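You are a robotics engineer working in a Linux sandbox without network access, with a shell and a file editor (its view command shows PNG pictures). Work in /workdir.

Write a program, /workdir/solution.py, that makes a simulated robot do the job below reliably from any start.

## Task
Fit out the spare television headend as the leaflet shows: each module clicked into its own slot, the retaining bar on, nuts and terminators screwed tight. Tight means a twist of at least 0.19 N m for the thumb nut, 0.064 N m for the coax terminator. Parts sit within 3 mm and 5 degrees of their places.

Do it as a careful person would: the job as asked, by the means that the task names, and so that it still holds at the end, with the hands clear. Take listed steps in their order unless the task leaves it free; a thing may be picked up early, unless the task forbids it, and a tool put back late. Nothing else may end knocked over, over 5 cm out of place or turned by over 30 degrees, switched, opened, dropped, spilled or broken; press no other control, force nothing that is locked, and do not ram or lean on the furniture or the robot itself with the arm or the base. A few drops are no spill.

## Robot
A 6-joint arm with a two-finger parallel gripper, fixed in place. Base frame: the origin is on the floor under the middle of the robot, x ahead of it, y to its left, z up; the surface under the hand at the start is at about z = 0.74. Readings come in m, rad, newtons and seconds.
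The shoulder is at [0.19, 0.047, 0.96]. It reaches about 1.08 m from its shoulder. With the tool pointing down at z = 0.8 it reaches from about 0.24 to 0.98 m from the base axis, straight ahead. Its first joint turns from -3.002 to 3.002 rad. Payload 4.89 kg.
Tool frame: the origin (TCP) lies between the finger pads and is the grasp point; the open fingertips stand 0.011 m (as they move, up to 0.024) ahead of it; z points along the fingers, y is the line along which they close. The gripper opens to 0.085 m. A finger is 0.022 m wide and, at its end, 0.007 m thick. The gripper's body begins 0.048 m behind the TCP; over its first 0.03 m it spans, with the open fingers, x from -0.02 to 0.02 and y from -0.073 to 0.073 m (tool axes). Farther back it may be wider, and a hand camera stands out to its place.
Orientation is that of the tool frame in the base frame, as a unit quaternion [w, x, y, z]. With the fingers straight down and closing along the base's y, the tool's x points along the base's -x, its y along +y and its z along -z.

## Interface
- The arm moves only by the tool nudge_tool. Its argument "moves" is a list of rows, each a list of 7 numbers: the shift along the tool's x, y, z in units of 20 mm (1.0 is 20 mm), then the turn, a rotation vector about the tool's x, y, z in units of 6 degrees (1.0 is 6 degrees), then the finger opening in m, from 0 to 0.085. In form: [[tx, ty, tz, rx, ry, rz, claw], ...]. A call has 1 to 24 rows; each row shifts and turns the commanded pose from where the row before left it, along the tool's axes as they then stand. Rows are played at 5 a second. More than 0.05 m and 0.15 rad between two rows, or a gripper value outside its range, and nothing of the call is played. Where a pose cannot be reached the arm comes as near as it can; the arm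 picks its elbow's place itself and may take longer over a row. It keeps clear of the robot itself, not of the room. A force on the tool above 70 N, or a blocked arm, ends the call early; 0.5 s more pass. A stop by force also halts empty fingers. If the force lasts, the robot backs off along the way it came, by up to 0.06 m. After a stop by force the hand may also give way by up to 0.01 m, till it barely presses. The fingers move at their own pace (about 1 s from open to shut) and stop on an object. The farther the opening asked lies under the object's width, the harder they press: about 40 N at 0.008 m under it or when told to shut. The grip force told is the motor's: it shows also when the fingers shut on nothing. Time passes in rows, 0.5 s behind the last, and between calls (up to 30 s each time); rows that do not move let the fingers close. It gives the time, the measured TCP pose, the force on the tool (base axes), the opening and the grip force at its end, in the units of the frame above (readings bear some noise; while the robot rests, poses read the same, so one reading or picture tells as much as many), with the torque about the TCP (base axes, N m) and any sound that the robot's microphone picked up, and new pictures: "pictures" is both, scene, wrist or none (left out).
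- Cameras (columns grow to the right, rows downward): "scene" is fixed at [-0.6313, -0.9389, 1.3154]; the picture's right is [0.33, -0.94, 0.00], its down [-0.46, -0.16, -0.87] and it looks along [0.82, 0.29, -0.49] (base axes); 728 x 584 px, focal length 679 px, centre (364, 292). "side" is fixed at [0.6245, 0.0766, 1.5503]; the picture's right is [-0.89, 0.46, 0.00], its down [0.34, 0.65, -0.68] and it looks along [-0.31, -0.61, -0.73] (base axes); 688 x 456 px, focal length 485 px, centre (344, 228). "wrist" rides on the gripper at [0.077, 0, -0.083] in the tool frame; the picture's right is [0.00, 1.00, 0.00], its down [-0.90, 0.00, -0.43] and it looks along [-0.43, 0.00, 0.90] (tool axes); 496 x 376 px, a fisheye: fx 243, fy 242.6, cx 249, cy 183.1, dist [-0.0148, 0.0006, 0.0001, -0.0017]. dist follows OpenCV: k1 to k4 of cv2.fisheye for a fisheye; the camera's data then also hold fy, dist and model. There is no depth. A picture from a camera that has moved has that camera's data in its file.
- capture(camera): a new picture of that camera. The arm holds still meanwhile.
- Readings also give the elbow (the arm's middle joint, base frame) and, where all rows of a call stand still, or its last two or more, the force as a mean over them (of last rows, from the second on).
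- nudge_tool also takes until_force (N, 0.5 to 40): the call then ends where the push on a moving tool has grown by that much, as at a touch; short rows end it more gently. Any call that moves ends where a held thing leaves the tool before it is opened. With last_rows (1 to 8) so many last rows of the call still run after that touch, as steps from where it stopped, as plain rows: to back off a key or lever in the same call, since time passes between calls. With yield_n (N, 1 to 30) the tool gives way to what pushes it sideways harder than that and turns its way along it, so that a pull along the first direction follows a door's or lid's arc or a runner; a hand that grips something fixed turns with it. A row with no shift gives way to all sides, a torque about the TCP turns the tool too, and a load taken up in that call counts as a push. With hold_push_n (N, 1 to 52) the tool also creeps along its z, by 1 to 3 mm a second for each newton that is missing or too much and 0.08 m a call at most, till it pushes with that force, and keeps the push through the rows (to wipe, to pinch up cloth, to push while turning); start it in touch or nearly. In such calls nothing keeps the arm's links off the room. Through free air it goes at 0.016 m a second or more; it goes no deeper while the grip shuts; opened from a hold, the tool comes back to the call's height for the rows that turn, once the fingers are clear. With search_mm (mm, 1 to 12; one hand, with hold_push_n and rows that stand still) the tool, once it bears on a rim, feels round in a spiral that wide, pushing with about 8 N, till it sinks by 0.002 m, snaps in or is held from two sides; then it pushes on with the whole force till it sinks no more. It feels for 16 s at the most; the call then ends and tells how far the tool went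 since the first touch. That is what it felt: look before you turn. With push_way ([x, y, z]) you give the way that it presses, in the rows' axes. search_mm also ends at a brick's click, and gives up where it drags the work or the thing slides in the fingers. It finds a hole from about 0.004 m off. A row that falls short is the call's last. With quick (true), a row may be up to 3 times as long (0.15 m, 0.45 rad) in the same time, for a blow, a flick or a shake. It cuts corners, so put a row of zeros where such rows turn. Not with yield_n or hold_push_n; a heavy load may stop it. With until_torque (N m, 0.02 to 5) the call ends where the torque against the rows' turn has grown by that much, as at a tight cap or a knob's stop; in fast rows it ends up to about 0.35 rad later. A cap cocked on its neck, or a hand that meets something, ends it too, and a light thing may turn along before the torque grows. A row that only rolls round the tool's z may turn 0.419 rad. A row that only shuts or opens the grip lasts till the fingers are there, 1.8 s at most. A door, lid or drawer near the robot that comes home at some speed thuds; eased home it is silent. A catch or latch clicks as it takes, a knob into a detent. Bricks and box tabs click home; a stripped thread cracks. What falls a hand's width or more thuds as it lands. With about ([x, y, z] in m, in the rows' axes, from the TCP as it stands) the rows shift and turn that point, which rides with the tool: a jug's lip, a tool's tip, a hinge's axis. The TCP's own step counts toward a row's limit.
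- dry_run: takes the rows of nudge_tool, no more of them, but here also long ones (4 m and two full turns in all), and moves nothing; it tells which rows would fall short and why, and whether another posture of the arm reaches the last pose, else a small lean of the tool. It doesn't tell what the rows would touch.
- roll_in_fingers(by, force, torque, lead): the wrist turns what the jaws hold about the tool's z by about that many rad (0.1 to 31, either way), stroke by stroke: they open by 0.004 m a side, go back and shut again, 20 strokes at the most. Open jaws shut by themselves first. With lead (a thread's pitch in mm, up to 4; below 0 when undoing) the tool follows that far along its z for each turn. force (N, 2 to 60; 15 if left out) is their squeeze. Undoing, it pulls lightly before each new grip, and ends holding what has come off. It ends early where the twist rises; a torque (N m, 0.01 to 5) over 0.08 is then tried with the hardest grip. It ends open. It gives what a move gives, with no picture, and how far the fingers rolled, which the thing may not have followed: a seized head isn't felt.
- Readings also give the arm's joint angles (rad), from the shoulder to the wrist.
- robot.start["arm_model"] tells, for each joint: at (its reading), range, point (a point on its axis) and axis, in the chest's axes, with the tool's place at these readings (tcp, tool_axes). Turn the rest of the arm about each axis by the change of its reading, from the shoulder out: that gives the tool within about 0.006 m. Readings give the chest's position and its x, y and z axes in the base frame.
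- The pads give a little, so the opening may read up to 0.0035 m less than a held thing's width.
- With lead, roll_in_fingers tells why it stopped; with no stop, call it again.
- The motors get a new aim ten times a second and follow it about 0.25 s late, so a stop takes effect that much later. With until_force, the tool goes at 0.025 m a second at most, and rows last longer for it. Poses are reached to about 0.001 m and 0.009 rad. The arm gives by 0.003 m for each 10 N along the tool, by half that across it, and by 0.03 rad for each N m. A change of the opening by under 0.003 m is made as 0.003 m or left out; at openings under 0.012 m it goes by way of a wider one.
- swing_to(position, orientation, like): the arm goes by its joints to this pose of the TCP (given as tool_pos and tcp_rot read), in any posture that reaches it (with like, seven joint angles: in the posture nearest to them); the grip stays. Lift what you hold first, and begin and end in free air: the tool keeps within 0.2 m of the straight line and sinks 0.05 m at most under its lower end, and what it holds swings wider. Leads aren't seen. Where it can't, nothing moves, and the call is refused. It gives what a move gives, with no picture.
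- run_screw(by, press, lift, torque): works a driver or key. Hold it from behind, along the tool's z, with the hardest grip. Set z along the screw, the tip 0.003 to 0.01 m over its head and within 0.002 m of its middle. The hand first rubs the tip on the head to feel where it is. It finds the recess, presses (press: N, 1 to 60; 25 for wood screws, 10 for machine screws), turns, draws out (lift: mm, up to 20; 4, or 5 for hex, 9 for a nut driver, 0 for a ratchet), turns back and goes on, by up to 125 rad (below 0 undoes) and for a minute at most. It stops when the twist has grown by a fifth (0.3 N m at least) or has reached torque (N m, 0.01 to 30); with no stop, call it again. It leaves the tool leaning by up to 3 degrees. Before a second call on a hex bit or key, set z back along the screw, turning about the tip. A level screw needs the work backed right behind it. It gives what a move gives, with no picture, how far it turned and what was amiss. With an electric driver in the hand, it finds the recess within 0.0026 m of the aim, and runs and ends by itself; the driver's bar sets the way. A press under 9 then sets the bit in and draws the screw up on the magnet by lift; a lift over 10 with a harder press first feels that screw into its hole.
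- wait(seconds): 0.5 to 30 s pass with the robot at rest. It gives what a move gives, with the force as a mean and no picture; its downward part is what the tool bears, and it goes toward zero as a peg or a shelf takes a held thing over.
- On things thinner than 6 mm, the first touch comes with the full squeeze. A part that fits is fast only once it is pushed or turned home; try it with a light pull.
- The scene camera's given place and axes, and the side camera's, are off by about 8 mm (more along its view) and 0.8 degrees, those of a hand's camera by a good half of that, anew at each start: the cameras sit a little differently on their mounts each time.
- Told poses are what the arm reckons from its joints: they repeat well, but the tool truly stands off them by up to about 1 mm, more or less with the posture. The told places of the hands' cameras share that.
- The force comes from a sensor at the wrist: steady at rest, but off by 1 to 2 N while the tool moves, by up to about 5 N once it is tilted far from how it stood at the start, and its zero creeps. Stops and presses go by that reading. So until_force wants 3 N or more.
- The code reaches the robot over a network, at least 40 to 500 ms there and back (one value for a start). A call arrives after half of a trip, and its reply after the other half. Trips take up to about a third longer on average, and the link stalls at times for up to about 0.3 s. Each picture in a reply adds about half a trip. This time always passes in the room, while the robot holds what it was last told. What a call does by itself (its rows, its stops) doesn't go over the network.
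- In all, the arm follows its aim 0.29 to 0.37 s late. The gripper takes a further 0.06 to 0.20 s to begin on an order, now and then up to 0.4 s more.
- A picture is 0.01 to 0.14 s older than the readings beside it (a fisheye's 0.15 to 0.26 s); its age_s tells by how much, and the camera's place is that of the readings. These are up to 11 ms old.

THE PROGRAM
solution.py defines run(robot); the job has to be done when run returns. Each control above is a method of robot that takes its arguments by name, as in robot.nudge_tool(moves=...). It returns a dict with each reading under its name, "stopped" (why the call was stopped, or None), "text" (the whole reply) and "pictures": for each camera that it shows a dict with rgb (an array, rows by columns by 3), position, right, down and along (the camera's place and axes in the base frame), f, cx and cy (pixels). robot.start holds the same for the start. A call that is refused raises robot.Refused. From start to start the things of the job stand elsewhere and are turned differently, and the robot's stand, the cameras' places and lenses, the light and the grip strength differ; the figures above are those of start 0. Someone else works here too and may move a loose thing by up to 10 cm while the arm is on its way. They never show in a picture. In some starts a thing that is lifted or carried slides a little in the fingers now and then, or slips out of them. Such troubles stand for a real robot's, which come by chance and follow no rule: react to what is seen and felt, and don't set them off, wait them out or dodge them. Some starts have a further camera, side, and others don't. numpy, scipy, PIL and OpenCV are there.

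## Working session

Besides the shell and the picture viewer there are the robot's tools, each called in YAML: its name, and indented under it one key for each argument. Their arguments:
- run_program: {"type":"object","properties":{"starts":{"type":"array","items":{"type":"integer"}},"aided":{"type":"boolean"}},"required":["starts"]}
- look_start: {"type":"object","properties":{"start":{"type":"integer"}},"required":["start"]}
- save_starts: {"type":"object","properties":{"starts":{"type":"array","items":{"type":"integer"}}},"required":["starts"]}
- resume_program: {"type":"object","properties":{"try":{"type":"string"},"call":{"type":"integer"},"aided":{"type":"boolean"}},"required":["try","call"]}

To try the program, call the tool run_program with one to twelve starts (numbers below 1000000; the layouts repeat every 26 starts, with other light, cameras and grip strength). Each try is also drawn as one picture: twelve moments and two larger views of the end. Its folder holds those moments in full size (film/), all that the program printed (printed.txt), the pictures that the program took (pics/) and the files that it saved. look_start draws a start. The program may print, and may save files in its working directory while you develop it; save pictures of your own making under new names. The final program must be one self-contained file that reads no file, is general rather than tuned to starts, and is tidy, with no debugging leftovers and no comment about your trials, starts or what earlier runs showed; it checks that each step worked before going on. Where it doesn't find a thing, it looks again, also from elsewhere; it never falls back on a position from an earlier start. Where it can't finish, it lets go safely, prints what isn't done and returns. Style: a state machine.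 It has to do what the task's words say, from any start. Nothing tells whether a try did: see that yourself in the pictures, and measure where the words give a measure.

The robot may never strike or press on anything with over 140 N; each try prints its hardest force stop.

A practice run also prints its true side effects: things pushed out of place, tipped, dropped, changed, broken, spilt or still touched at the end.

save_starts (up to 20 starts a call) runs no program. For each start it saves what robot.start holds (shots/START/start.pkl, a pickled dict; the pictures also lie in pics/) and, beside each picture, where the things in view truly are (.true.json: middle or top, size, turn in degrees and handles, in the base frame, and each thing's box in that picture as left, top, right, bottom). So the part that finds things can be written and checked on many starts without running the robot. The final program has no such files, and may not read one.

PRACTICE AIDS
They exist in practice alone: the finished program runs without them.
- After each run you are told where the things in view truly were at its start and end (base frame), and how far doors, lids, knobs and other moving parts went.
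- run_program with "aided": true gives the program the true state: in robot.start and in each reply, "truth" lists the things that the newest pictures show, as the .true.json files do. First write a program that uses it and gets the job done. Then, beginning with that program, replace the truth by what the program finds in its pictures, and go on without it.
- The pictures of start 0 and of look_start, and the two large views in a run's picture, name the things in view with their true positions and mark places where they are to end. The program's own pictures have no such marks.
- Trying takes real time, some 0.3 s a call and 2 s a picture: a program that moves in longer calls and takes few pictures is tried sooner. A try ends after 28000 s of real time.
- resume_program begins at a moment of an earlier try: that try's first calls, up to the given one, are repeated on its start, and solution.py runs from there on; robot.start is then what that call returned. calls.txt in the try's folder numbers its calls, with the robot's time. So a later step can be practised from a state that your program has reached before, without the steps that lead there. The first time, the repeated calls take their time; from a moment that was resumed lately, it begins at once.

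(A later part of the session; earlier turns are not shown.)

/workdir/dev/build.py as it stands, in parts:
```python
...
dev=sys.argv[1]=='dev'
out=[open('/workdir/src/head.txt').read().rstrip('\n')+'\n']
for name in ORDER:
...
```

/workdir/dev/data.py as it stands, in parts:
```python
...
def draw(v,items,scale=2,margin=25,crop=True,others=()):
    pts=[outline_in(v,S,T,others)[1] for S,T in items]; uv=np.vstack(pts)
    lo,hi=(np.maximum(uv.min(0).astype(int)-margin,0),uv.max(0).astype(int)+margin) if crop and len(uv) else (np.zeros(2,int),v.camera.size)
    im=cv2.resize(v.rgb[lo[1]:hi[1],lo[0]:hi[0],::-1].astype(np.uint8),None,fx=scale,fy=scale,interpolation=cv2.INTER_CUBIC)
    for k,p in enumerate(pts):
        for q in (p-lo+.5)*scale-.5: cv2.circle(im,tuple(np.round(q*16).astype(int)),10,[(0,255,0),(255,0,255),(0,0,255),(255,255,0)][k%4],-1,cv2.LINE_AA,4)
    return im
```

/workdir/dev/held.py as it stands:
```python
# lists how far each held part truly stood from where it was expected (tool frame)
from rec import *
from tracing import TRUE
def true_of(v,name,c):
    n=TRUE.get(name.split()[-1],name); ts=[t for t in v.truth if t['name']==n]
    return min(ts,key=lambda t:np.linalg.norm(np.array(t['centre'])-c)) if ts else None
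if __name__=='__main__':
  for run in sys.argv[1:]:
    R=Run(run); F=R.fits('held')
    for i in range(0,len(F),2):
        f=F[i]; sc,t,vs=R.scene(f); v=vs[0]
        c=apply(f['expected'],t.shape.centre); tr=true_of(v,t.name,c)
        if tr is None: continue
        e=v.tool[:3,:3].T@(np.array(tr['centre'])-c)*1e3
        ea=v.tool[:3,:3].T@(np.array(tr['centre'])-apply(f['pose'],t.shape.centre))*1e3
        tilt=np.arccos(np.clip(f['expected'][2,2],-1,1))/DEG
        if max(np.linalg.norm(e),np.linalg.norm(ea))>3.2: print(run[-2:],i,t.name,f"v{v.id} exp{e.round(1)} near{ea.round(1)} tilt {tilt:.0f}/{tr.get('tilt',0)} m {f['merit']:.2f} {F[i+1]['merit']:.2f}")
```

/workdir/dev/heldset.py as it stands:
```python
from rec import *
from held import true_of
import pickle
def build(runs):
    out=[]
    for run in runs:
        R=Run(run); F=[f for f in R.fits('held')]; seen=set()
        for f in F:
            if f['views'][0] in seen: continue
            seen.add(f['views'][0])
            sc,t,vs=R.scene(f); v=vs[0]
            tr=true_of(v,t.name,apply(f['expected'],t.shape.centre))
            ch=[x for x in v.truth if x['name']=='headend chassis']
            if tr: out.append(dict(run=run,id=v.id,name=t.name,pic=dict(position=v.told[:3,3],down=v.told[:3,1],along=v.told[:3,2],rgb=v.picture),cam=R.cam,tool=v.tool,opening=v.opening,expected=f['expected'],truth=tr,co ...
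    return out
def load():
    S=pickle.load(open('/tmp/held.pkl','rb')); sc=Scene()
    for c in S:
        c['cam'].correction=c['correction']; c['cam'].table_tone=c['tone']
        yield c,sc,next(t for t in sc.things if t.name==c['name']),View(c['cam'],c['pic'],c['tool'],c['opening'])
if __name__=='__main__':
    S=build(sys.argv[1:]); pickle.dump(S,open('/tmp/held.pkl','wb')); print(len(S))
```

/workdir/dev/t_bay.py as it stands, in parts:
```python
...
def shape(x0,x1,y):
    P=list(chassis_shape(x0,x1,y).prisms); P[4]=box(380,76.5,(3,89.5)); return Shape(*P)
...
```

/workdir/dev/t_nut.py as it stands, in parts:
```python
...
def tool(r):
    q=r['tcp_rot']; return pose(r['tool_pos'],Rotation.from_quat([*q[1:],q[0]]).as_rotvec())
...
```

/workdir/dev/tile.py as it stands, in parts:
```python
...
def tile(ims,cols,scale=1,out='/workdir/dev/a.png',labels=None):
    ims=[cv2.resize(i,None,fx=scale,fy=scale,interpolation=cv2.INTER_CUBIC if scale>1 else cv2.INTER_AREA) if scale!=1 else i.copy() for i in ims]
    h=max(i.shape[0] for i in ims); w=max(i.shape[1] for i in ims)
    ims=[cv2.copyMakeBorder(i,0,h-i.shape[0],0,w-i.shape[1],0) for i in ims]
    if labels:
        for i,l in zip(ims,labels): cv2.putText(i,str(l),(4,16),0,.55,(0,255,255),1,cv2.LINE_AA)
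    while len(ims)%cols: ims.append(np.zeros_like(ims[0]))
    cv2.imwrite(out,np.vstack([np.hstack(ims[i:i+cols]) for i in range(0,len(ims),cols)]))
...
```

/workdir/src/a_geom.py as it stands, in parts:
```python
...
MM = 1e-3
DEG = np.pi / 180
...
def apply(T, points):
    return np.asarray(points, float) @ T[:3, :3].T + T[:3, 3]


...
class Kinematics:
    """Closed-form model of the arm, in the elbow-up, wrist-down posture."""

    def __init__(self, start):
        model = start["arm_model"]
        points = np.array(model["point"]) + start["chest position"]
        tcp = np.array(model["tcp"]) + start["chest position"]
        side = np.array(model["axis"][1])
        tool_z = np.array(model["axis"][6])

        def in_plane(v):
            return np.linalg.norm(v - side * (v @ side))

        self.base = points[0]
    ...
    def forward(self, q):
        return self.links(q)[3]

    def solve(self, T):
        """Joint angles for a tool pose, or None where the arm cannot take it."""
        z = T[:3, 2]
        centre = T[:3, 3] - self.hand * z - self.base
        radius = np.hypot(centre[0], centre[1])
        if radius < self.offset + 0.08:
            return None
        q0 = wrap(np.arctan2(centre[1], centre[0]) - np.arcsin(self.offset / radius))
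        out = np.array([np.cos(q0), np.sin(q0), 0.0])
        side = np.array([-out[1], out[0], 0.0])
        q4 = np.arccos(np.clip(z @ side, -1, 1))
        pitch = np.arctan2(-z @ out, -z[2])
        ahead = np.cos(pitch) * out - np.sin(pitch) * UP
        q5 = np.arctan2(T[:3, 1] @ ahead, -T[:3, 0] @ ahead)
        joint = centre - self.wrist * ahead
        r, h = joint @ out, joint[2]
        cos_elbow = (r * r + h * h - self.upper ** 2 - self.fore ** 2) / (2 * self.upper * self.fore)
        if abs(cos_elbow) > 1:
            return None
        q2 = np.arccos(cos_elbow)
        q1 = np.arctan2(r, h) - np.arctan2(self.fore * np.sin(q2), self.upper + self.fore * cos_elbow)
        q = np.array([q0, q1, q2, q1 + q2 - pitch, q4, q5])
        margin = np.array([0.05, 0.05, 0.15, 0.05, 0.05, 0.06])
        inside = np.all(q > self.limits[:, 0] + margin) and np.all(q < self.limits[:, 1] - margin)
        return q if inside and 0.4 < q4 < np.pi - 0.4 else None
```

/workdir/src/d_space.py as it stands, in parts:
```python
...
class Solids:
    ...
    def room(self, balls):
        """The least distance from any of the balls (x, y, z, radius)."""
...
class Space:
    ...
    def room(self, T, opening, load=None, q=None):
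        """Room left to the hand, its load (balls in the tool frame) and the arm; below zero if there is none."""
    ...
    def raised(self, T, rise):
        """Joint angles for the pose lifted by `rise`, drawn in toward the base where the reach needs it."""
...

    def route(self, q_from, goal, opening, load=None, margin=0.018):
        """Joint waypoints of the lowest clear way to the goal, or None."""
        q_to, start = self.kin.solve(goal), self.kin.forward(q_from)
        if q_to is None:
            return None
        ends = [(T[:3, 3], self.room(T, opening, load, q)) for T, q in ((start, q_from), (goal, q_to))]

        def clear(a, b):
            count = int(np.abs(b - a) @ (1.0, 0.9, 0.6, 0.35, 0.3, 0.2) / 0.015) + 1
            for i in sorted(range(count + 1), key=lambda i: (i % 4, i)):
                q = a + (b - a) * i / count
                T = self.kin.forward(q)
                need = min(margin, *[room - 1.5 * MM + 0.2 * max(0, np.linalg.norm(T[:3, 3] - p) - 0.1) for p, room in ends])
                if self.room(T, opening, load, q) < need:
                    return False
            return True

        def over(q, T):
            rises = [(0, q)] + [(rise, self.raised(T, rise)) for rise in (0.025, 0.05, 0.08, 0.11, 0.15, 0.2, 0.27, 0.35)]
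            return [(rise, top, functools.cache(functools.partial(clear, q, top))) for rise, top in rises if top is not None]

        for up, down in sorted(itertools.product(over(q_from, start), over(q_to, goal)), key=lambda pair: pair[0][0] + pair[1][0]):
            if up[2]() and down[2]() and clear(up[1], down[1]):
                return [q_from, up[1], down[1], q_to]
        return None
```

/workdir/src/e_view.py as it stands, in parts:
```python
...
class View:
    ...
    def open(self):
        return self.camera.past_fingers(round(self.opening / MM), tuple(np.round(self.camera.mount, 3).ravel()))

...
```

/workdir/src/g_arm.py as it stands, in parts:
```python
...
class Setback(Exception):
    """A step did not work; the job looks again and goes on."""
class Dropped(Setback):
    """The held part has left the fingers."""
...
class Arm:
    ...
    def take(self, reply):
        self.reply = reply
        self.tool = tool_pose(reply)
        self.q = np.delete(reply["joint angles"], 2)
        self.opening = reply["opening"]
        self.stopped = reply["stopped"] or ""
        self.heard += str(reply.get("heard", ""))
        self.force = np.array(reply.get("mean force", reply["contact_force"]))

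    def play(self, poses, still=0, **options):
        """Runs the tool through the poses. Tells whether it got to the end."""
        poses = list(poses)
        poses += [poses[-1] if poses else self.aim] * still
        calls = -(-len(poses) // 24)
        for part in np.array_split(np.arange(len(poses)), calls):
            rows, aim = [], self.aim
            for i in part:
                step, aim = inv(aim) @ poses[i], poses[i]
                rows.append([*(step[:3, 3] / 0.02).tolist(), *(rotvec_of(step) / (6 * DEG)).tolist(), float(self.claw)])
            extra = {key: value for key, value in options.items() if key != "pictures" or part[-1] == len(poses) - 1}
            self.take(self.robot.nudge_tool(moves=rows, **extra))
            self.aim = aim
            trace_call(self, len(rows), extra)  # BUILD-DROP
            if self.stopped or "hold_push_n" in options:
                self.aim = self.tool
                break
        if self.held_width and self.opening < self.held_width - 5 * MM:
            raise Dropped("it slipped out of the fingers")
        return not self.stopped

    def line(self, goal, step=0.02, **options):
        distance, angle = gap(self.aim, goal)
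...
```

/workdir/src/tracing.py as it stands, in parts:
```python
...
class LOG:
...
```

```bash
cd /workdir && grep -ah "out of reach" runs/015_start*/notes.txt | cut -c1-420 | head -8; echo; grep -ah "ROLL\|'roll'" runs/015_start33/notes.txt | cut -c1-420 | head -12; python - <<'E'
import json,glob
for s in range(26):
    for f in glob.glob(f'/workdir/shots/{s}/**/*scene*.true.json',recursive=True)[:1]:
        T=json.load(open(f))
        if s==0: print(T[:3] if isinstance(T,list) else T)
        print(s,[t.get('turn') for t in T if t['name']=='channel card'],[t.get('turn') for t in T if t['name']=='card stand'])
E
```

```text
   c320 t988.0 n15 p[23.2,-679.2,835.2] d[21.1,-1.0,9.2] r[18,23,36] F[-0.9,0.6,-0.4] o0.0847   {'out of reach, approached as far as the arm can': "row 11 (row 11: the arm would meet the robot's body; short by 0.007 m and 0.017 rad)"}
   c412 t1627.5 n21 p[-79.1,-718.2,1094.5] d[-4.3,-15.3,302.3] r[-1,2,1] F[-1.3,-0.8,-0.1] o0.0139   {'out of reach, approached as far as the arm can': "row 7 (row 7: the arm would meet the robot's body; short by 0.014 m and 0.0 rad)"}
   c413 t1629.0 n23 p[-78.9,-718.2,1093.4] d[-3.2,-11.8,240.5] r[1,0,1] F[-1.0,-0.4,-0.2] o0.0139 {'until_force': 4}  {'out of reach, approached as far as the arm can': "row 2 (row 2: the arm would meet the robot's body; short by 0.004 m and 0.0 rad)"}
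   c414 t1630.0 n22 p[-79.0,-718.2,1093.4] d[-4.3,-15.5,319.2] r[2,0,1] F[-0.9,-0.7,0.0] o0.0139 {'until_force': 4}  {'out of reach, approached as far as the arm can': "row 1 (row 1: the arm would meet the robot's body; short by 0.004 m and 0.0 rad)"}
   c355 t1507.4 n11 p[-42.5,-640.4,825.2] d[30.7,-0.7,6.7] r[-96,330,393] F[-0.3,0.1,0.1] o0.0385   {'out of reach, approached as far as the arm can': "row 3 (row 3: the arm would meet the robot's body; short by 0.005 m and 0.087 rad)"}
   c357 t1511.3 n3 p[-42.8,-640.4,826.3] d[15.1,-0.4,-15.5] r[-48,165,197] F[-0.3,0.0,0.2] o0.0851 {'until_force': 25}  {'out of reach, approached as far as the arm can': "row 1 (row 1: the arm would meet the robot's body; short by 0.005 m and 0.0 rad)"}
   c358 t1513.6 n3 p[-42.8,-640.4,826.2] d[15.1,-0.4,-35.6] r[-48,165,197] F[-0.2,0.3,0.3] o0.0851 {'until_force': 25}  {'out of reach, approached as far as the arm can': "row 1 (row 1: the arm would meet the robot's body; short by 0.007 m and 0.0 rad)"}
   c359 t1515.5 n3 p[-42.8,-640.4,826.2] d[15.1,-0.4,-55.6] r[-48,165,197] F[-0.4,0.0,0.2] o0.0851 {'until_force': 25}  {'out of reach, approached as far as the arm can': "row 1 (row 1: the arm would meet the robot's body; short by 0.007 m and 0.0 rad)"}

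   c299 t1117.7 n0 p[602.3,-353.4,882.2] d[0.0,0.0,0.0] r[0,0,0] F[0.1,-0.6,-0.1] o0.0384 {'roll': Thread(pitch=1.0, torque=0.25, top=118.5)}  {'fingers rolled': 12.008, 'strokes': 5}
   c301 t1172.3 n0 p[601.6,-353.8,881.8] d[0.0,0.0,0.0] r[0,0,0] F[0.4,-0.4,-0.2] o0.0376 {'roll': Thread(pitch=1.0, torque=0.25, top=118.5)}  {'fingers rolled': 12.008, 'strokes': 6}
   c303 t1226.1 n0 p[601.6,-353.8,880.7] d[0.0,0.0,0.0] r[0,0,0] F[0.6,-0.6,0.1] o0.0376 {'roll': Thread(pitch=1.0, torque=0.25, top=118.5)}  {'fingers rolled': 12.008, 'strokes': 6}
   c305 t1244.6 n0 p[601.9,-353.8,880.6] d[0.0,0.0,0.0] r[0,0,0] F[0.4,-0.0,0.2] o0.0364 {'roll': Thread(pitch=1.0, torque=0.25, top=118.5)} the twist at the wrist rose to the torque asked for {'fingers rolled': 2.059, 'strokes': 3}
   c321 t1343.7 n0 p[391.1,-564.7,885.0] d[0.0,0.0,0.0] r[0,0,0] F[0.2,-0.8,-0.5] o0.0384 {'roll': Thread(pitch=1.0, torque=0.25, top=118.5)}  {'fingers rolled': 12.008, 'strokes': 6}
   c323 t1398.0 n0 p[390.1,-565.2,882.6] d[0.0,0.0,0.0] r[0,0,0] F[0.9,0.1,-0.2] o0.0376 {'roll': Thread(pitch=1.0, torque=0.25, top=118.5)}  {'fingers rolled': 12.008, 'strokes': 6}
   c325 t1442.9 n0 p[390.7,-565.5,880.9] d[0.0,0.0,0.0] r[0,0,0] F[0.4,-0.9,0.3] o0.0376 {'roll': Thread(pitch=1.0, torque=0.25, top=118.5)}  {'fingers rolled': 12.008, 'strokes': 5}
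   c327 t1479.2 n0 p[390.1,-565.2,880.2] d[0.0,0.0,0.0] r[0,0,0] F[0.1,-0.4,-0.6] o0.0376 {'roll': Thread(pitch=1.0, torque=0.25, top=118.5)} the twist at the wrist rose to the torque asked for {'fingers rolled': 3.334, 'strokes': 4}
   c378 t1718.6 n0 p[380.6,-614.7,867.6] d[0.0,0.0,0.0] r[0,0,0] F[0.5,-0.6,0.2] o0.022 {'roll': Thread(pitch=0.8, torque=0.09, top=104)}  {'fingers rolled': 12.008, 'strokes': 5}
   c380 t1770.8 n0 p[380.4,-614.7,866.6] d[0.0,0.0,0.0] r[0,0,0] F[0.1,-0.1,-0.6] o0.022 {'roll': Thread(pitch=0.8, torque=0.09, top=104)}  {'fingers rolled': 12.008, 'strokes': 5}
   c382 t1798.3 n0 p[380.1,-614.7,866.2] d[0.0,0.0,0.0] r[0,0,0] F[0.6,-0.7,0.4] o0.0224 {'roll': Thread(pitch=0.8, torque=0.09, top=104)} the twist at the wrist rose to the torque asked for {'fingers rolled': 3.089, 'strokes': 3}
   c452 t2106.6 n0 p[410.3,-644.3,870.6] d[0.0,0.0,0.0] r[0,0,0] F[0.2,-0.2,-0.4] o0.0232 {'roll': Thread(pitch=0.8, torque=0.09, top=104)}  {'fingers rolled': 12.008, 'strokes': 5}
{'time_s': 0.0, 'things': [{'name': 'retaining bar', 'centre': [0.315, -0.905, 0.747], 'size': [0.319, 0.015, 0.014], 'yaw': 55.0, 'tilt': 0, 'foot_top_z': [0.74, 0.754], 'box': [470, 285, 637, 383]}, {'name': 'power module', 'centre': [0.368, -0.724, 0.763], 'size': [0.047, 0.092, 0.107], 'yaw': 132.0, 'tilt': 89, 'foot_top_z': [0.738, 0.788], 'box': [431, 261, 477, 308]}, {'name': 'fan module', 'centre': [-0.075, -0.927, 0.758], 'size': [0.037, 0.092, 0.107], 'yaw': 84.0, 'tilt': 89, 'foot_top_z': [0.738, 0.778], 'box': [469, 460, 577, 555]}, {'name': 'channel card', 'centre': [0.62, -0.391, 0.799], 'size': [0.025, 0.092, 0.107], 'yaw': -120.0, 'tilt': 0, 'foot_top_z': [0.746, 0.853], 'box': [298, 168, 329, 211]}, {'name': 'channel card', 'centre': [0.501, -0.377, 0.799], 'size':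 [0.025, 0.092, 0.107], 'yaw': -120.0, 'tilt': 0, 'foot_top_z': [0.746, 0.853], 'box': [263, 185, 308, 232]}, {'name': 'channel card', 'centre': [0.643, -0.351, 0.799], 'size': [0.025, 0.092, 0.107], 'yaw': -120.0, 'tilt': 0, 'foot_top_z': [0.746, 0.853], 'box': [282, 163, 316, 187]}, {'name': 'channel card', 'centre': [0.57, -0.257, 0.799], 'size': [0.025, 0.092, 0.107], 'yaw': -120.0, 'tilt': 0, 'foot_top_z': [0.746, 0.853], 'box': [226, 168, 261, 212]}, {'name': 'channel card', 'centre': [0.597, -0.431, 0.799], 'size': [0.025, 0.092, 0.107], 'yaw': -120.0, 'tilt': 0, 'foot_top_z': [0.746, 0.853], 'box': [308, 173, 351, 214]}, {'name': 'channel card', 'centre': [0.547, -0.297, 0.799], 'size': [0.025, 0.092, 0.107], 'yaw': -120.0, 'tilt': 0, 'foot_top_z': [0.746, 0.853], 'box': [238, 174, 282, 219]}, {'name': 'blank filler', 'centre': [0.306, -0.443, 0.752], 'size': [0.025, 0.092, 0.099], 'yaw': 125.0, 'tilt': 89, 'foot_top_z': [0.738, 0.766], 'box': [244, 264, 306, 303]}, {'name': 'thumb nut', 'centre': [0.032, -0.697, 0.748], 'size': [0.026, 0.026, 0.017], 'yaw': -93.0, 'tilt': 0, 'foot_top_z': [0.74, 0.757], 'box': [348, 397, 368, 416]}, {'name': 'thumb nut', 'centre': [0.088, -0.821, 0.748], 'size': [0.026, 0.026, 0.017], 'yaw': 84.0, 'tilt': 0, 'foot_top_z': [0.74, 0.757], 'box': [450, 392, 470, 411]}, {'name': 'coax terminator', 'centre': [0.02, -0.869, 0.747], 'size': [0.015, 0.015, 0.02], 'yaw': -56.0, 'tilt': 90, 'foot_top_z': [0.74, 0.755], 'box': [477, 436, 496, 451]}, {'name': 'coax terminator', 'centre': [0.05, -0.611, 0.747], 'size': [0.015, 0.015, 0.02], 'yaw': -128.0, 'tilt': 90, 'foot_top_z': [0.74, 0.755], 'box': [295, 379, 311, 395]}, {'name': 'headend chassis', 'centre': [0.332, -0.615, 0.799], 'size': [0.38, 0.104, 0.119], 'yaw': -135.0, 'tilt': 0,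 'foot_top_z': [0.74, 0.859], 'box': [302, 204, 462, 360]}, {'name': 'card stand', 'centre': [0.585, -0.345, 0.758], 'size': [0.18, 0.22, 0.036], 'yaw': -120.0, 'tilt': 0, 'foot_top_z': [0.74, 0.776], 'box': [223, 193, 358, 252]}]}Traceback (most recent call last):
  File "<stdin>", line 6, in <module>
TypeError: string indices must be integers, not 'str'
```

```bash
cd /workdir && python - <<'E'
import json,glob
for s in range(26):
    T=[]
    for f in glob.glob(f'/workdir/shots/{s}/**/*.true.json',recursive=True):
        for t in json.load(open(f))['things']:
            if not any(t['centre']==u['centre'] for u in T): T.append(t)
    print(s,[(int(t['yaw']),t['tilt']) if t['tilt'] else int(t['yaw']) for t in T if t['name']=='channel card'],[t['yaw'] for t in T if t['name']=='card stand'],[(t['name'][:3],t['tilt'],int(t['centre'][2]*1000)) for t in T if t['name'] in('power module','fan module','blank filler','retaining bar')],[t['tilt'] for t in T if 'nut' in t['name']],[t['tilt'] for t in T if 'termin' in t['name']], {t['name'] for t in T}-{'channel card','card stand','power module','fan module','blank filler','retaining bar','thumb nut','coax terminator','headend chassis'} or '')
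E
sed -n '/> start_thread left thumb/,/> inspect/p' runs/015_start28/notes.txt | cut -c1-250 | head -20;  sed -n '/> start_thread left thumb/,/> inspect/p' runs/015_start34/notes.txt | cut -c1-250 | head -50
```

```text
0 [-120, -120, -120, -120, -120, -120] [-120.0] [('ret', 0, 747), ('pow', 89, 763), ('fan', 89, 758), ('bla', 89, 752)] [0, 0] [90, 90] 
1 [-130, -130, -130, -130, -130, -130] [] [('ret', 0, 747), ('pow', 89, 763), ('fan', 89, 758), ('bla', 89, 752)] [0, 0] [90, 90] 
2 [-136, -136, -136, -136, -136, -136] [-136.0] [('ret', 0, 747), ('pow', 89, 763), ('fan', 89, 758), ('bla', 89, 752)] [0, 0] [90, 90] 
3 [-30, -30, -30, -30, -30, -30] [] [('ret', 0, 747), ('pow', 89, 763), ('fan', 89, 758), ('bla', 89, 752)] [0, 0] [90, 90] {'module stand'}
4 [-137, -137, -137, -137, -137, -137] [-137.0] [('ret', 0, 747), ('pow', 89, 763), ('fan', 89, 758), ('bla', 89, 752)] [0, 0] [90, 90] 
5 [-66, -66, -66, -66, -66, -66] [-66.0] [('ret', 0, 747), ('pow', 89, 763), ('fan', 89, 758), ('bla', 89, 752)] [0, 0] [90, 90] 
6 [-144, -144, -144, -144, -144, -144] [] [('ret', 0, 747), ('pow', 89, 763), ('fan', 89, 758), ('bla', 89, 752)] [0, 0] [90, 90] 
7 [-148, -148, -148, -148, -148, -148] [-148.0] [('ret', 0, 747), ('pow', 89, 763), ('fan', 89, 758), ('bla', 89, 752)] [0, 0] [90, 90] 
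8 [-83, -83, -83, -83, -83, -83] [] [('ret', 0, 747), ('pow', 89, 763), ('fan', 89, 758), ('bla', 89, 752)] [0, 0] [90, 90] 
9 [-91, -91, -91, -91, -91, -91] [-91.0] [('ret', 0, 747), ('pow', 89, 763), ('fan', 89, 758), ('bla', 94, 761)] [0, 0] [90, 90] 
10 [-102, -102, -102, -102, -102, -102] [-102.0] [('ret', 0, 747), ('pow', 89, 763), ('fan', 89, 758), ('bla', 89, 752)] [0, 0] [90, 90] 
11 [-43, -43, -43, -43, -43, -43] [] [('ret', 0, 747), ('pow', 89, 763), ('fan', 89, 758), ('bla', 89, 752)] [0, 0] [90, 90] 
12 [-90, -90, -90, -90, -90, -90] [] [('ret', 0, 747), ('pow', 89, 763), ('fan', 89, 758), ('bla', 89, 752)] [0, 0] [90, 90] 
13 [-123, -123, -123, -123, -123, -123] [-123.0] [('ret', 0, 747), ('pow', 89, 763), ('fan', 89, 758), ('bla', 89, 752)] [0, 0] [90, 90] 
14 [-86, -86, -86, -86, -86, -86] [] [('ret', 0, 747), ('pow', 89, 763), ('fan', 89, 758), ('bla', 89, 752)] [0, 0] [90, 90] 
15 [-29, -29, -29, -29, -29, -29] [-29.0] [('ret', 0, 747), ('pow', 89, 763), ('fan', 89, 758), ('bla', 101, 760)] [0, 0] [90, 90] 
16 [-112, -112, -112, -112, -112, -112] [-112.0] [('ret', 0, 747), ('pow', 89, 763), ('fan', 89, 758), ('bla', 89, 752)] [0, 0] [90, 90] 
17 [-135, -135, -135, -135, -135, -135] [] [('ret', 0, 747), ('pow', 89, 763), ('fan', 89, 758), ('bla', 89, 752)] [0, 0] [90, 90] 
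18 [-125, -125, -125, -125, -125, -125] [] [('ret', 0, 747), ('pow', 89, 763), ('fan', 89, 758), ('bla', 89, 763)] [0, 0] [90, 90] 
19 [-125, -125, -125, -125, -125, -125] [-125.0] [('ret', 0, 747), ('pow', 89, 763), ('fan', 89, 758), ('bla', 89, 752)] [0, 0] [90, 90] 
20 [-65, -65, -65, -65, -65, -65] [] [('ret', 0, 747), ('pow', 89, 763), ('fan', 89, 758), ('bla', 89, 752)] [0, 0] [90, 90] 
21 [-134, -134, -134, -134, -134, -134] [] [('ret', 0, 747), ('pow', 89, 763), ('fan', 89, 758), ('bla', 89, 752)] [0, 0] [90, 90] 
22 [-105, -105, -105, -105, -105, -105] [-105.0] [('ret', 0, 747), ('pow', 89, 763), ('fan', 89, 758), ('bla', 87, 758)] [0, 0] [90, 90] 
23 [-120, -120, -120, -120, -120, -120] [-120.0] [('ret', 0, 747), ('pow', 89, 763), ('fan', 89, 758), ('bla', 88, 759)] [0, 0] [90, 90] 
24 [-117, -117, -117, -117, -117, -117] [] [('ret', 0, 747), ('pow', 89, 763), ('fan', 89, 758), ('bla', 89, 752)] [0, 0] [90, 90] 
25 [-113, -113, -113, -113, -113, -113] [] [('ret', 0, 747), ('pow', 89, 763), ('fan', 89, 758), ('bla', 89, 752)] [0, 0] [90] 
> start_thread left thumb nut t1064 w1449
   c315 t1065.5 n1 p[496.1,-461.7,901.8] d[0.5,-0.7,-0.1] r[-2,-5,-5] F[-0.2,-1.5,-0.3] o0.0251   
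   c316 t1068.8 n17 p[495.7,-460.3,885.0] d[0.1,0.7,5.1] r[1,-7,-5] F[0.2,-0.6,0.6] o0.0248 {'until_force': 3} stopped in row 13: the force on the tool changed by as much as was asked; the commanded pose now lies on the row's line, as far al 
  on thread 5.1 of 9.1
> screw left thumb nut t1069 w1455
   c317 t1122.5 n0 p[496.4,-460.9,882.7] d[0.0,0.0,0.0] r[0,0,0] F[0.1,-0.6,0.5] o0.0372 {'roll': Thread(pitch=1.0, torque=0.25, top=118.5)}  {'fingers rolled': 12.008, 'strokes': 5}
  screw 2.8 off [0.8 0.1] tilt 2.5
   c318 t1124.0 n3 p[496.1,-460.4,882.6] d[-0.3,0.5,-0.1] r[-3,0,0] F[-0.1,-0.6,0.2] o0.0372   
   c319 t1177.4 n0 p[495.7,-460.6,880.8] d[0.0,0.0,0.0] r[0,0,0] F[0.0,-0.2,0.9] o0.0363 {'roll': Thread(pitch=1.0, torque=0.25, top=118.5)}  {'fingers rolled': 12.008, 'strokes': 6}
  screw 0.9 off [0.1 0.4] tilt 1.1
   c320 t1178.9 n3 p[495.7,-460.7,880.8] d[0.0,-0.1,0.0] r[0,-3,0] F[0.1,-0.6,0.4] o0.0363   
   c321 t1232.6 n0 p[495.7,-460.0,879.6] d[0.0,0.0,0.0] r[0,0,0] F[0.5,-0.2,0.1] o0.0363 {'roll': Thread(pitch=1.0, torque=0.25, top=118.5)}  {'fingers rolled': 12.008, 'strokes': 6}
  screw -0.3 off [0.1 1. ] tilt 0.8
   c322 t1234.0 n3 p[495.6,-460.0,879.6] d[-0.1,0.0,0.0] r[-1,3,0] F[0.3,-0.7,0.1] o0.0363   
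   c323 t1251.4 n0 p[495.9,-460.1,879.4] d[0.0,0.0,0.0] r[0,0,0] F[-0.2,-0.2,0.5] o0.0363 {'roll': Thread(pitch=1.0, torque=0.25, top=118.5)} the twist at the wrist rose to the torque asked for {'fingers rolled': 1.815, 'strokes': 3}
  screw -0.5 off [0.3 0.9] tilt 0.1
   c324 t1252.7 n1 p[495.9,-460.1,879.4] d[0.0,0.0,0.0] r[0,0,0] F[-0.2,-0.2,0.6] o0.0431   
   c325 t1254.7 n6 p[495.7,-460.3,919.7] d[-0.2,-0.2,0.3] r[0,0,0] F[0.4,-0.4,-0.3] o0.0431   
> tick_off left thumb nut t1255 w1775
> choose left thumb nut t1255 w1775
> start_thread left thumb nut t1308 w1924
   c427 t1309.3 n1 p[626.4,526.0,900.1] d[0.6,0.5,0.3] r[-1,-6,0] F[0.7,-0.3,1.8] o0.026   
   c428 t1312.0 n17 p[626.1,525.9,887.9] d[0.3,0.4,10.1] r[-1,-6,0] F[1.3,-0.3,2.2] o0.026 {'until_force': 3} stopped in row 10: the force on the tool changed by as much as was asked; the commanded pose now lies on the row's line, as far al 
   c429 t1320.4 n6 p[626.0,523.2,884.5] d[-0.1,-2.7,-3.4] r[7,-1,-3] F[0.8,-0.2,8.7] o0.026 {'hold_push_n': 8, 'search_mm': 4} stopped in row 6: it sank and bears again, or is held from two sides; the commanded pose is now the measured one {'went': [
  on thread 6.7 of 9.1
> screw left thumb nut t1320 w1950
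   c430 t1364.9 n0 p[626.3,524.4,883.0] d[0.0,0.0,0.0] r[0,0,0] F[1.1,-1.1,1.2] o0.0388 {'roll': Thread(pitch=1.0, torque=0.25, top=118.5)}  {'fingers rolled': 12.008, 'strokes': 5}
  screw 5.2 off [ 0.5 -1.1] tilt 1.8
   c431 t1366.2 n3 p[626.3,524.6,883.1] d[0.0,0.2,0.1] r[1,-3,0] F[1.3,-1.1,1.0] o0.0388   
   c432 t1418.9 n0 p[626.1,524.3,882.9] d[0.0,0.0,0.0] r[0,0,0] F[1.4,-0.9,1.0] o0.0388 {'roll': Thread(pitch=1.0, torque=0.25, top=118.5)}  {'fingers rolled': 12.008, 'strokes': 5}
  screw 5.1 off [ 0.3 -1.2] tilt 1.0
   c433 t1420.3 n3 p[626.1,524.4,882.8] d[0.0,0.1,-0.1] r[5,-5,0] F[1.8,-0.4,1.4] o0.0388   
   c434 t1473.6 n0 p[626.6,524.3,881.9] d[0.0,0.0,0.0] r[0,0,0] F[1.4,-0.8,1.2] o0.0388 {'roll': Thread(pitch=1.0, torque=0.25, top=118.5)}  {'fingers rolled': 12.008, 'strokes': 6}
  screw 4.1 off [ 0.8 -1.2] tilt 0.7
   c435 t1475.0 n3 p[626.6,524.4,881.9] d[0.0,0.1,0.0] r[2,-4,0] F[2.2,-0.4,0.8] o0.0388   
   c436 t1499.7 n0 p[626.1,524.3,881.9] d[0.0,0.0,0.0] r[0,0,0] F[1.6,-1.1,0.2] o0.0392 {'roll': Thread(pitch=1.0, torque=0.25, top=118.5)} the twist at the wrist rose to the torque asked for {'fingers rolled': 1.379, 'strokes': 4}
  screw 4.1 off [ 0.3 -1.2] tilt 0.1
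   c437 t1501.3 n1 p[626.1,524.3,881.9] d[0.0,0.0,0.0] r[0,0,0] F[1.6,-1.1,0.2] o0.0432   
   c438 t1503.3 n6 p[625.9,524.5,922.2] d[-0.2,0.2,0.3] r[0,0,0] F[1.8,-1.1,0.6] o0.0432   
!! left thumb nut: it did not come tight
> back_off left thumb nut t1503 w2243
   c439 t1504.9 n3 p[626.0,524.6,942.0] d[-0.1,0.3,0.1] r[0,0,0] F[0.9,-1.5,0.6] o0.0432 {'until_force': 25}  
> inspect left thumb nut t1505 w2244
```

```bash
cd /workdir && for s in 26 27 28 29 30 31 32 33 34 35; do echo "== $s"; grep -aE "on thread|  screw|^!!.*(nut|termin)|fingers rolled" runs/015_start$s/notes.txt | sed "s/.*F\(\[[^ ]*\]\) o\([0-9.]*\).*}\(.*\){'fingers rolled': \([0-9.]*\), 'strokes': \([0-9]*\)}/[r\4 s\5 o\2]/; s/ off.*//; s/  screw /h/" | tr '\n' ' ' | sed 's/  on thread/\n  on/g' | cut -c1-330; echo; done; sed -n '/> start_thread right thumb/,/> inspect/p' runs/015_start28/notes.txt | cut -c1-330 | head -14
```

```text
== 26

  on 6.5 of 9.1 [r12.008 s5 o0.0381] h4.5 [r12.008 s6 o0.036] h3.4 [r12.008 s5 o0.036] h1.7 [r1.885 s3 o0.036] h2.1 
  on 6.0 of 9.1 [r12.008 s6 o0.0388] h4.5 [r12.008 s6 o0.0388] h4.0 [r12.008 s5 o0.0388] h3.0 [r1.78 s3 o0.0384] h3.1 !! right thumb nut: it did not come tight [r0.0 s2 o0.0388] h-1.2 !! front terminator: row 1 steps farther than a row can; nothing moved !! front terminator: row 1 steps farther than a row can; nothing moved !! f

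== 27

  on 6.0 of 9.1 [r12.008 s5 o0.0385] h4.2 [r12.008 s6 o0.0372] h3.0 [r12.008 s6 o0.0372] h1.8 [r2.391 s3 o0.0363] h1.5 
  on 6.4 of 9.1 [r12.008 s6 o0.0392] h4.2 [r12.008 s6 o0.0385] h2.5 [r12.008 s5 o0.0372] h0.4 [r2.443 s3 o0.0363] h0.0 !! front terminator: row 1 steps farther than a row can; nothing moved !! front terminator: row 1 steps farther than a row can; nothing moved !! front terminator: row 1 steps farther than a row can; nothing move

== 28

  on 5.1 of 9.1 [r12.008 s5 o0.0372] h2.8 [r12.008 s6 o0.0363] h0.9 [r12.008 s6 o0.0363] h-0.3 [r1.815 s3 o0.0363] h-0.5 
  on 6.8 of 9.1 [r1.745 s2 o0.0] h6.1 !! right thumb nut: it did not come tight !! right thumb nut: it is not where it was !! right thumb nut: the hand cannot get at it !! right thumb nut: the hand cannot get at it !! right thumb nut: the hand cannot get at it !! right thumb nut: the hand cannot get at it !! right thumb nut: the

== 29

  on 6.2 of 9.1 [r12.008 s5 o0.0372] h4.8 [r12.008 s5 o0.0363] h4.2 [r12.008 s6 o0.0363] h3.3 [r2.025 s3 o0.0372] h3.4 !! left thumb nut: it did not come tight [r0.157 s2 o0.0385] h-1.6 
  on 6.1 of 9.1 [r12.008 s5 o0.0372] h3.9 [r12.008 s6 o0.0363] h2.6 [r12.008 s5 o0.0363] h0.8 [r2.077 s3 o0.0363] h0.7 
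  on 2.6 of 9.0 [r12.008 s5 o0.0229] h0.7 [r12.008 s5 o0.0229] h-1.1 [r0.681 s2 o0.0231] h-1.3 
  on 2.2 of 9.0 [r12.008 s5 o0.022] h1.4 [r12.008 s5 o0.022] h-0.3 [r0.89 s2 o0.022] h-0.4 

== 30

== 31

== 32

  on 6.1 of 9.1    c313 t1121.9 n0 p[461.1,-493.0,884.2] d[0.0,0.0,0.0] r[0,0,0] F[-0.5,-0.3,0.7] o0.0 {'roll': Thread(pitch=1.0, torque=0.25, top=118.5)} the grip shut on nothing {'heard': 'thud', 'fingers rolled': 1.047, 'strokes': 1} h4.7 !! left thumb nut: it did not come tight !! left thumb nut: it is not where it was !! le
  on 5.8 of 9.1 [r12.008 s5 o0.0387] h3.5 [r12.008 s6 o0.0387] h2.2 [r12.008 s5 o0.0387] h0.2 [r1.902 s4 o0.0393] h0.7 !! right thumb nut: it is not where it was 
  on 6.3 of 9.1 [r12.008 s6 o0.0384] h3.7 [r12.008 s6 o0.0372] h3.3 [r12.008 s5 o0.0372] h2.4 [r2.426 s4 o0.0372] h2.6 !! front terminator: the fingers did not close on it !! front terminator: the fingers did not close on it !! front terminator: row 1 steps farther than a row can; nothing moved !! front terminator: row 1 steps f

== 33

  on 6.3 of 9.1 [r12.008 s5 o0.0384] h3.7 [r12.008 s6 o0.0376] h3.3 [r12.008 s6 o0.0376] h2.2 [r2.059 s3 o0.0364] h2.1 
  on 6.6 of 9.1 [r12.008 s6 o0.0384] h6.6 [r12.008 s6 o0.0376] h4.2 [r12.008 s5 o0.0376] h2.5 [r3.334 s4 o0.0376] h1.8 
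  on 3.1 of 9.0 [r12.008 s5 o0.022] h3.0 [r12.008 s5 o0.022] h2.0 [r3.089 s3 o0.0224] h1.6 !! rear terminator: the fingers did not close on it !! rear terminator: it is not where it was 
  on 7.4 of 9.0 [r12.008 s5 o0.0232] h6.2 [r12.008 s5 o0.022] h4.2 [r3.7 s4 o0.022] h3.8 !! rear terminator: it did not come tight [r0.017 s2 o0.022] h-0.3 

== 34

  on 6.7 of 9.1 [r12.008 s5 o0.0388] h5.2 [r12.008 s5 o0.0388] h5.1 [r12.008 s6 o0.0388] h4.1 [r1.379 s4 o0.0392] h4.1 !! left thumb nut: it did not come tight [r0.14 s2 o0.0372] h-0.1 
  on 7.1 of 9.1 [r12.008 s5 o0.0384] h8.0 [r12.008 s5 o0.036] h6.5 [r12.008 s6 o0.036] h6.2 [r6.126 s5 o0.036] h6.0 !! right thumb nut: it did not come tight [r0.14 s2 o0.038] h-0.9 
  on 3.6 of 9.0 [r12.008 s5 o0.022] h2.7 [r12.008 s5 o0.022] h1.7 [r0.89 s3 o0.022] h1.6 
  on 3.1 of 9.0 [r12.008 s5 o0.0236] h1.0 [r12.008 s5 o0.0228] h1.1 [r0.541 s3 o0.022] h1.1 

== 35

  on 5.9 of 9.1 [r12.008 s5 o0.0393] h5.1 [r12.008 s5 o0.0389] h2.7 [r12.008 s6 o0.0389] h2.8 [r2.286 s4 o0.0396] h2.4 
  on 5.5 of 9.1 [r12.008 s5 o0.0373] h3.0 [r12.008 s6 o0.0373] h1.7 [r12.008 s6 o0.0373] h0.8 [r1.902 s3 o0.0376] h0.6 
  on 3.6 of 9.0 [r12.008 s7 o0.0221] h3.2 [r12.008 s5 o0.0221] h1.4 [r1.082 s3 o0.0224] h1.3 
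  on 3.2 of 9.0 [r12.008 s6 o0.0221] h2.0 [r12.008 s5 o0.0221] h0.9 [r0.855 s2 o0.0221] h0.9 

> start_thread right thumb nut t1295 w1816
   c338 t1296.8 n1 p[282.9,-673.7,901.2] d[0.1,-0.3,0.0] r[-2,-3,-2] F[0.5,-0.4,1.1] o0.0245   
   c339 t1300.1 n17 p[283.2,-673.2,886.0] d[0.4,0.2,6.8] r[1,-4,-2] F[1.0,2.3,0.3] o0.0245 {'until_force': 3} stopped in row 13: the force on the tool changed by as much as was asked; the commanded pose now lies on the row's line, as far al 
  on thread 6.8 of 9.1
> screw right thumb nut t1300 w1823
   c340 t1321.7 n0 p[280.5,-671.7,885.3] d[0.0,0.0,0.0] r[0,0,0] F[0.4,0.0,1.1] o0.0 {'roll': Thread(pitch=1.0, torque=0.25, top=118.5)} the grip shut on nothing {'fingers rolled': 1.745, 'strokes': 2}
  screw 6.1 off [-2.3  1.7] tilt 1.3
   c341 t1323.3 n1 p[280.5,-671.7,885.3] d[0.0,0.0,0.0] r[0,0,0] F[0.4,0.0,1.1] o0.0431   
   c342 t1325.4 n6 p[280.5,-671.6,925.6] d[0.0,0.1,0.3] r[0,0,0] F[-0.6,-0.8,0.2] o0.0431   
!! right thumb nut: it did not come tight
> back_off right thumb nut t1325 w1849
   c343 t1327.1 n3 p[279.9,-671.1,946.0] d[-0.6,0.6,0.7] r[0,0,0] F[0.7,0.1,0.2] o0.0431 {'until_force': 25}  
> inspect right thumb nut t1327 w1850
```

```bash
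cd /workdir && python - <<'E'
import re
def sub(path,a,b,n=1):
    t=open(path).read(); assert t.count(a)>=1,(path,a); open(path,'w').write(t.replace(a,b) if n==0 else t.replace(a,b,n))
sub('src/a_geom.py','''    """Closed-form model of the arm, in the elbow-up, wrist-down posture."""
''','''    """Closed-form model of the arm, in the elbow-up, wrist-down posture."""

    POST = np.array([(-2.3, 1.0), (-2.09, 0.8), (-1.97, 0.65), (-1.9, 0.5), (-1.865, 0.35), (-1.84, 0), (-1.5, -0.18),
                     (-1.0, -0.6), (0.2, -0.6), (0.6, -0.3), (1.2, -0.22), (1.95, 0.05), (2.1, 0.2), (2.12, 2)])
''')
sub('src/a_geom.py','''    def solve(self, T):''','''    def slack(self, q):
        """By how much the second joint lies over the least that keeps the arm off the robot's post."""
        return q[1] - np.interp(q[0], *self.POST.T)

    def solve(self, T):''')
sub('src/a_geom.py','return q if inside and 0.4 < q4 < np.pi - 0.4 else None','return q if inside and 0.4 < q4 < np.pi - 0.4 and self.slack(q) > 0 else None')
t=open('src/d_space.py').read()
i=t.index('    def route(')
t=t[:i]+'''    def route(self, q_from, goal, opening, load=None, margin=0.018):
        """Joint waypoints of the lowest clear way to the goal, or None."""
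        q_to, start = self.kin.solve(goal), self.kin.forward(q_from)
        if q_to is None or self.room(goal, opening, load, q_to) < -4 * MM:
            return None
        ends = [(T[:3, 3], self.room(T, opening, load, q)) for T, q in ((start, q_from), (goal, q_to))]
        slack = min(0, self.kin.slack(q_from)) - 0.02

        def need(point):
            """Near its ends the way may have as little room as they have."""
            needs = [(np.linalg.norm(point - end), room - 1.5 * MM) for end, room in ends]
            return min(margin, *[room if far < 0.12 else max(room, 0) + 0.2 * (far - 0.1) for far, room in needs])

        def clear(a, b):
            count = int(np.abs(b - a) @ (1.0, 0.9, 0.6, 0.35, 0.3, 0.2) / 0.015) + 1
            for i in sorted(range(count + 1), key=lambda i: (i % 4, i)):
                q = a + (b - a) * i / count
                T = self.kin.forward(q)
                if self.kin.slack(q) < slack or self.room(T, opening, load, q) < need(T[:3, 3]):
                    return False
            return True

        def over(q, T, room):
            rises = [(0, q)] + [(rise, self.raised(T, rise)) for rise in (0.025, 0.05, 0.08, 0.11, 0.15, 0.2, 0.27, 0.35)]
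            return [(rise, top, functools.cache(functools.partial(clear, q, top)))
                    for rise, top in rises if top is not None and (room > -4 * MM or rise > 0.06)]

        def across(a, b):
            """Straight on, or else round the robot's post."""
            if all(self.kin.slack(q) >= slack for q in np.linspace(a, b, 20)):
                return [a, b]
            behind, ahead = sorted((a, b), key=lambda q: q[0])
            return [a, np.r_[min(ahead[0], -1.75), behind[1:]], b]

        pairs = itertools.product(over(q_from, start, ends[0][1]), over(q_to, goal, ends[1][1]))
        for (_, up, can_rise), (_, down, can_sink) in sorted(pairs, key=lambda pair: pair[0][0] + pair[1][0]):
            way = across(up, down)
            if can_rise() and can_sink() and all(map(clear, way, way[1:])):
                return [q_from, *way, q_to]
        return None
'''
open('src/d_space.py','w').write(t)
sub('src/g_arm.py','''        self.stopped = reply["stopped"] or ""
''','''        self.short = any(key.startswith("out of reach") for key in reply)
        self.stopped = reply["stopped"] or "out of reach" * self.short
''')
sub('src/g_arm.py','''            raise Dropped("it slipped out of the fingers")
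''','''            raise Dropped("it slipped out of the fingers")
        if self.short:
            raise Setback("the arm fell short")
''')
E
cat > dev/sub.py <<'E'
def sub(path,a,b):
    path='/workdir/src/'+path+'.py'; t=open(path).read(); assert t.count(a)==1,(path,t.count(a),a); open(path,'w').write(t.replace(a,b))
def between(path,a,b,new):
    path='/workdir/src/'+path+'.py'; t=open(path).read(); i=t.index(a); j=t.index(b,i+1) if b else len(t); open(path,'w').write(t[:i]+new+t[j:])
E
python - <<'E'
import pickle
s=pickle.load(open('/workdir/shots/0/start.pkl','rb')); print(s['arm_model']['range'])
E
ls -la /tmp/held.pkl; cat dev/data.py | sed -n '/def draw/,$p'; cat dev/tile.py
```

```text
[[-2.96706, 2.96706], [-1.65806, 1.95477], [0.0, 0.0], [0.03491, 2.86234], [-1.15192, 4.76475], [-2.96706, 2.96706], [-3.05433, 3.05433]]
-rw-r--r-- 1 agent agent 186921724 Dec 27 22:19 /tmp/held.pkl
def draw(v,items,scale=2,margin=25,crop=True,others=()):
    pts=[outline_in(v,S,T,others)[1] for S,T in items]; uv=np.vstack(pts)
    lo,hi=(np.maximum(uv.min(0).astype(int)-margin,0),uv.max(0).astype(int)+margin) if crop and len(uv) else (np.zeros(2,int),v.camera.size)
    im=cv2.resize(v.rgb[lo[1]:hi[1],lo[0]:hi[0],::-1].astype(np.uint8),None,fx=scale,fy=scale,interpolation=cv2.INTER_CUBIC)
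    for k,p in enumerate(pts):
        for q in (p-lo+.5)*scale-.5: cv2.circle(im,tuple(np.round(q*16).astype(int)),10,[(0,255,0),(255,0,255),(0,0,255),(255,255,0)][k%4],-1,cv2.LINE_AA,4)
    return im
import sys, cv2, numpy as np
def tile(ims,cols,scale=1,out='/workdir/dev/a.png',labels=None):
    ims=[cv2.resize(i,None,fx=scale,fy=scale,interpolation=cv2.INTER_CUBIC if scale>1 else cv2.INTER_AREA) if scale!=1 else i.copy() for i in ims]
    h=max(i.shape[0] for i in ims); w=max(i.shape[1] for i in ims)
    ims=[cv2.copyMakeBorder(i,0,h-i.shape[0],0,w-i.shape[1],0) for i in ims]
    if labels:
        for i,l in zip(ims,labels): cv2.putText(i,str(l),(4,16),0,.55,(0,255,255),1,cv2.LINE_AA)
    while len(ims)%cols: ims.append(np.zeros_like(ims[0]))
    cv2.imwrite(out,np.vstack([np.hstack(ims[i:i+cols]) for i in range(0,len(ims),cols)]))
if __name__=='__main__':
    fs=sys.argv[3:]
    tile([cv2.imread(f) for f in fs],int(sys.argv[1]),float(sys.argv[2]),labels=[f.split('/')[-1][:-4] for f in fs])
```

```bash
cd /workdir/dev && cat > t_held.py <<'E'
from heldset import *
LOG.on=False
ims=[];lab=[]
for i,(c,sc,t,v) in enumerate(load()):
    tr=c['truth']; E=c['expected']; e=v.tool[:3,:3].T@(np.array(tr['centre'])-apply(E,t.shape.centre))*1e3
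    tilt=np.arccos(np.clip(E[2,2],-1,1))/DEG
    if np.linalg.norm(e)>3.5:
        print(i,c['run'][-2:],t.name,e.round(1),f"tilt {tilt:.0f}/{tr['tilt']} lean {np.arccos(-v.tool[2,2])/DEG:.0f} o{v.opening*1e3:.0f}")
        ims.append(draw(v,[(t.shape,E)],1,crop=False)); lab.append(i)
tile(ims[:20],5,0.75,labels=lab)
E
OMP_NUM_THREADS=1 python t_held.py
```

```text
14 26 retaining bar [-0.4 -0.   3.8] tilt 0/2 lean 0 o15
21 27 power module [-34.9  -0.8  14.5] tilt 0/48 lean 45 o36
42 28 purple card [26.8  0.6 -7.9] tilt 0/41 lean 1 o36
43 28 purple card [27.5  1.1 -9.4] tilt 0/41 lean 1 o36
44 28 purple card [ 28.2   0.1 -10.7] tilt 0/41 lean 1 o36
45 28 purple card [ 27.6   0.4 -10.4] tilt 0/41 lean 1 o36
46 28 purple card [ 28.4   0.  -11.1] tilt 0/41 lean 1 o36
51 28 retaining bar [2.  0.2 4.1] tilt 0/2 lean 0 o15
67 29 retaining bar [ 7.5 -1.1  1.7] tilt 0/0 lean 0 o15
68 29 retaining bar [ 5.  -0.3  3.7] tilt 0/1 lean 0 o15
70 29 retaining bar [ 1.6 -1.3  5.1] tilt 0/4 lean 0 o15
78 30 power module [ 0.9 -1.3  5.3] tilt 0/4 lean 55 o36
82 30 white card [-1.2  0.9  3.3] tilt 0/0 lean 0 o36
83 30 green card [-0.9  0.7  4. ] tilt 0/0 lean 0 o36
85 30 yellow card [18.   1.  -5.5] tilt 0/30 lean 0 o36
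86 30 yellow card [21.5  0.4 -6.7] tilt 0/30 lean 0 o36
87 30 yellow card [22.5  0.7 -8.2] tilt 0/31 lean 0 o36
88 30 yellow card [23.3  0.9 -8.5] tilt 1/31 lean 0 o36
89 30 yellow card [23.4  0.3 -9.1] tilt 0/31 lean 0 o36
90 30 yellow card [22.9  0.8 -9. ] tilt 0/31 lean 0 o36
97 31 yellow card [16.2  0.6 -3.2] tilt 0/26 lean 0 o36
98 31 yellow card [18.4  1.2 -3.1] tilt 0/26 lean 1 o36
99 31 yellow card [17.9  0.7 -3. ] tilt 0/26 lean 0 o36
100 31 yellow card [19.2  0.5 -3.5] tilt 0/26 lean 0 o36
101 31 yellow card [18.3  0.2 -2.8] tilt 0/26 lean 1 o36
102 31 yellow card [-3.5  0.2  1.2] tilt 0/9 lean 25 o36
110 32 yellow card [16.9  1.4 -1.3] tilt 0/28 lean 0 o36
111 32 yellow card [18.7  0.9 -1.3] tilt 0/28 lean 0 o36
112 32 yellow card [18.6  1.3 -2.2] tilt 0/28 lean 0 o36
115 32 fan module [-1.7  0.4  8.2] tilt 89/91 lean 1 o72
116 32 fan module [-1.1 -1.4  4. ] tilt 0/4 lean 35 o36
117 32 retaining bar [3.6 0.9 4.7] tilt 0/1 lean 0 o15
124 33 power module [3.2 0.  1.9] tilt 0/5 lean 45 o36
155 34 retaining bar [ 1.5 -0.1  3.3] tilt 0/1 lean 0 o15
156 34 retaining bar [2.2 0.3 4.6] tilt 0/1 lean 0 o15
157 34 retaining bar [ 2.4 -0.1  5.4] tilt 0/1 lean 0 o15
158 34 retaining bar [ 2.1 -0.3  4.6] tilt 0/0 lean 0 o15
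159 34 retaining bar [ 2.1 -0.3  4.1] tilt 0/0 lean 0 o15
160 34 retaining bar [ 2.  -0.1  4.5] tilt 1/4 lean 0 o15
161 34 retaining bar [2.  0.6 3.6] tilt 0/0 lean 0 o15
162 34 retaining bar [ 2.2 -0.1  5. ] tilt 0/0 lean 0 o15
163 34 retaining bar [ 2.2 -0.   4.6] tilt 0/0 lean 0 o15
164 34 retaining bar [ 1.9 -0.1  4.8] tilt 0/0 lean 0 o15
165 34 retaining bar [ 1.8 -0.2  5.2] tilt 0/0 lean 0 o15
166 34 retaining bar [ 2.9 -0.3  6. ] tilt 0/0 lean 0 o15
184 35 blank filler [ 2.5  0.1 -3. ] tilt 0/4 lean 54 o36
185 35 blank filler [ 6.8  0.6 -0.3] tilt 0/5 lean 55 o36
186 35 blank filler [ 3.4  0.4 -2.4] tilt 89/85 lean 34 o36
193 35 retaining bar [1.3 0.2 3.7] tilt 0/1 lean 0 o15
194 35 retaining bar [1.7 0.3 3.7] tilt 0/1 lean 1 o15
195 35 retaining bar [ 1.9 -0.1  3.7] tilt 0/1 lean 0 o15
215 t5 blue card [1.3 0.2 4.4] tilt 0/0 lean 0 o36
```

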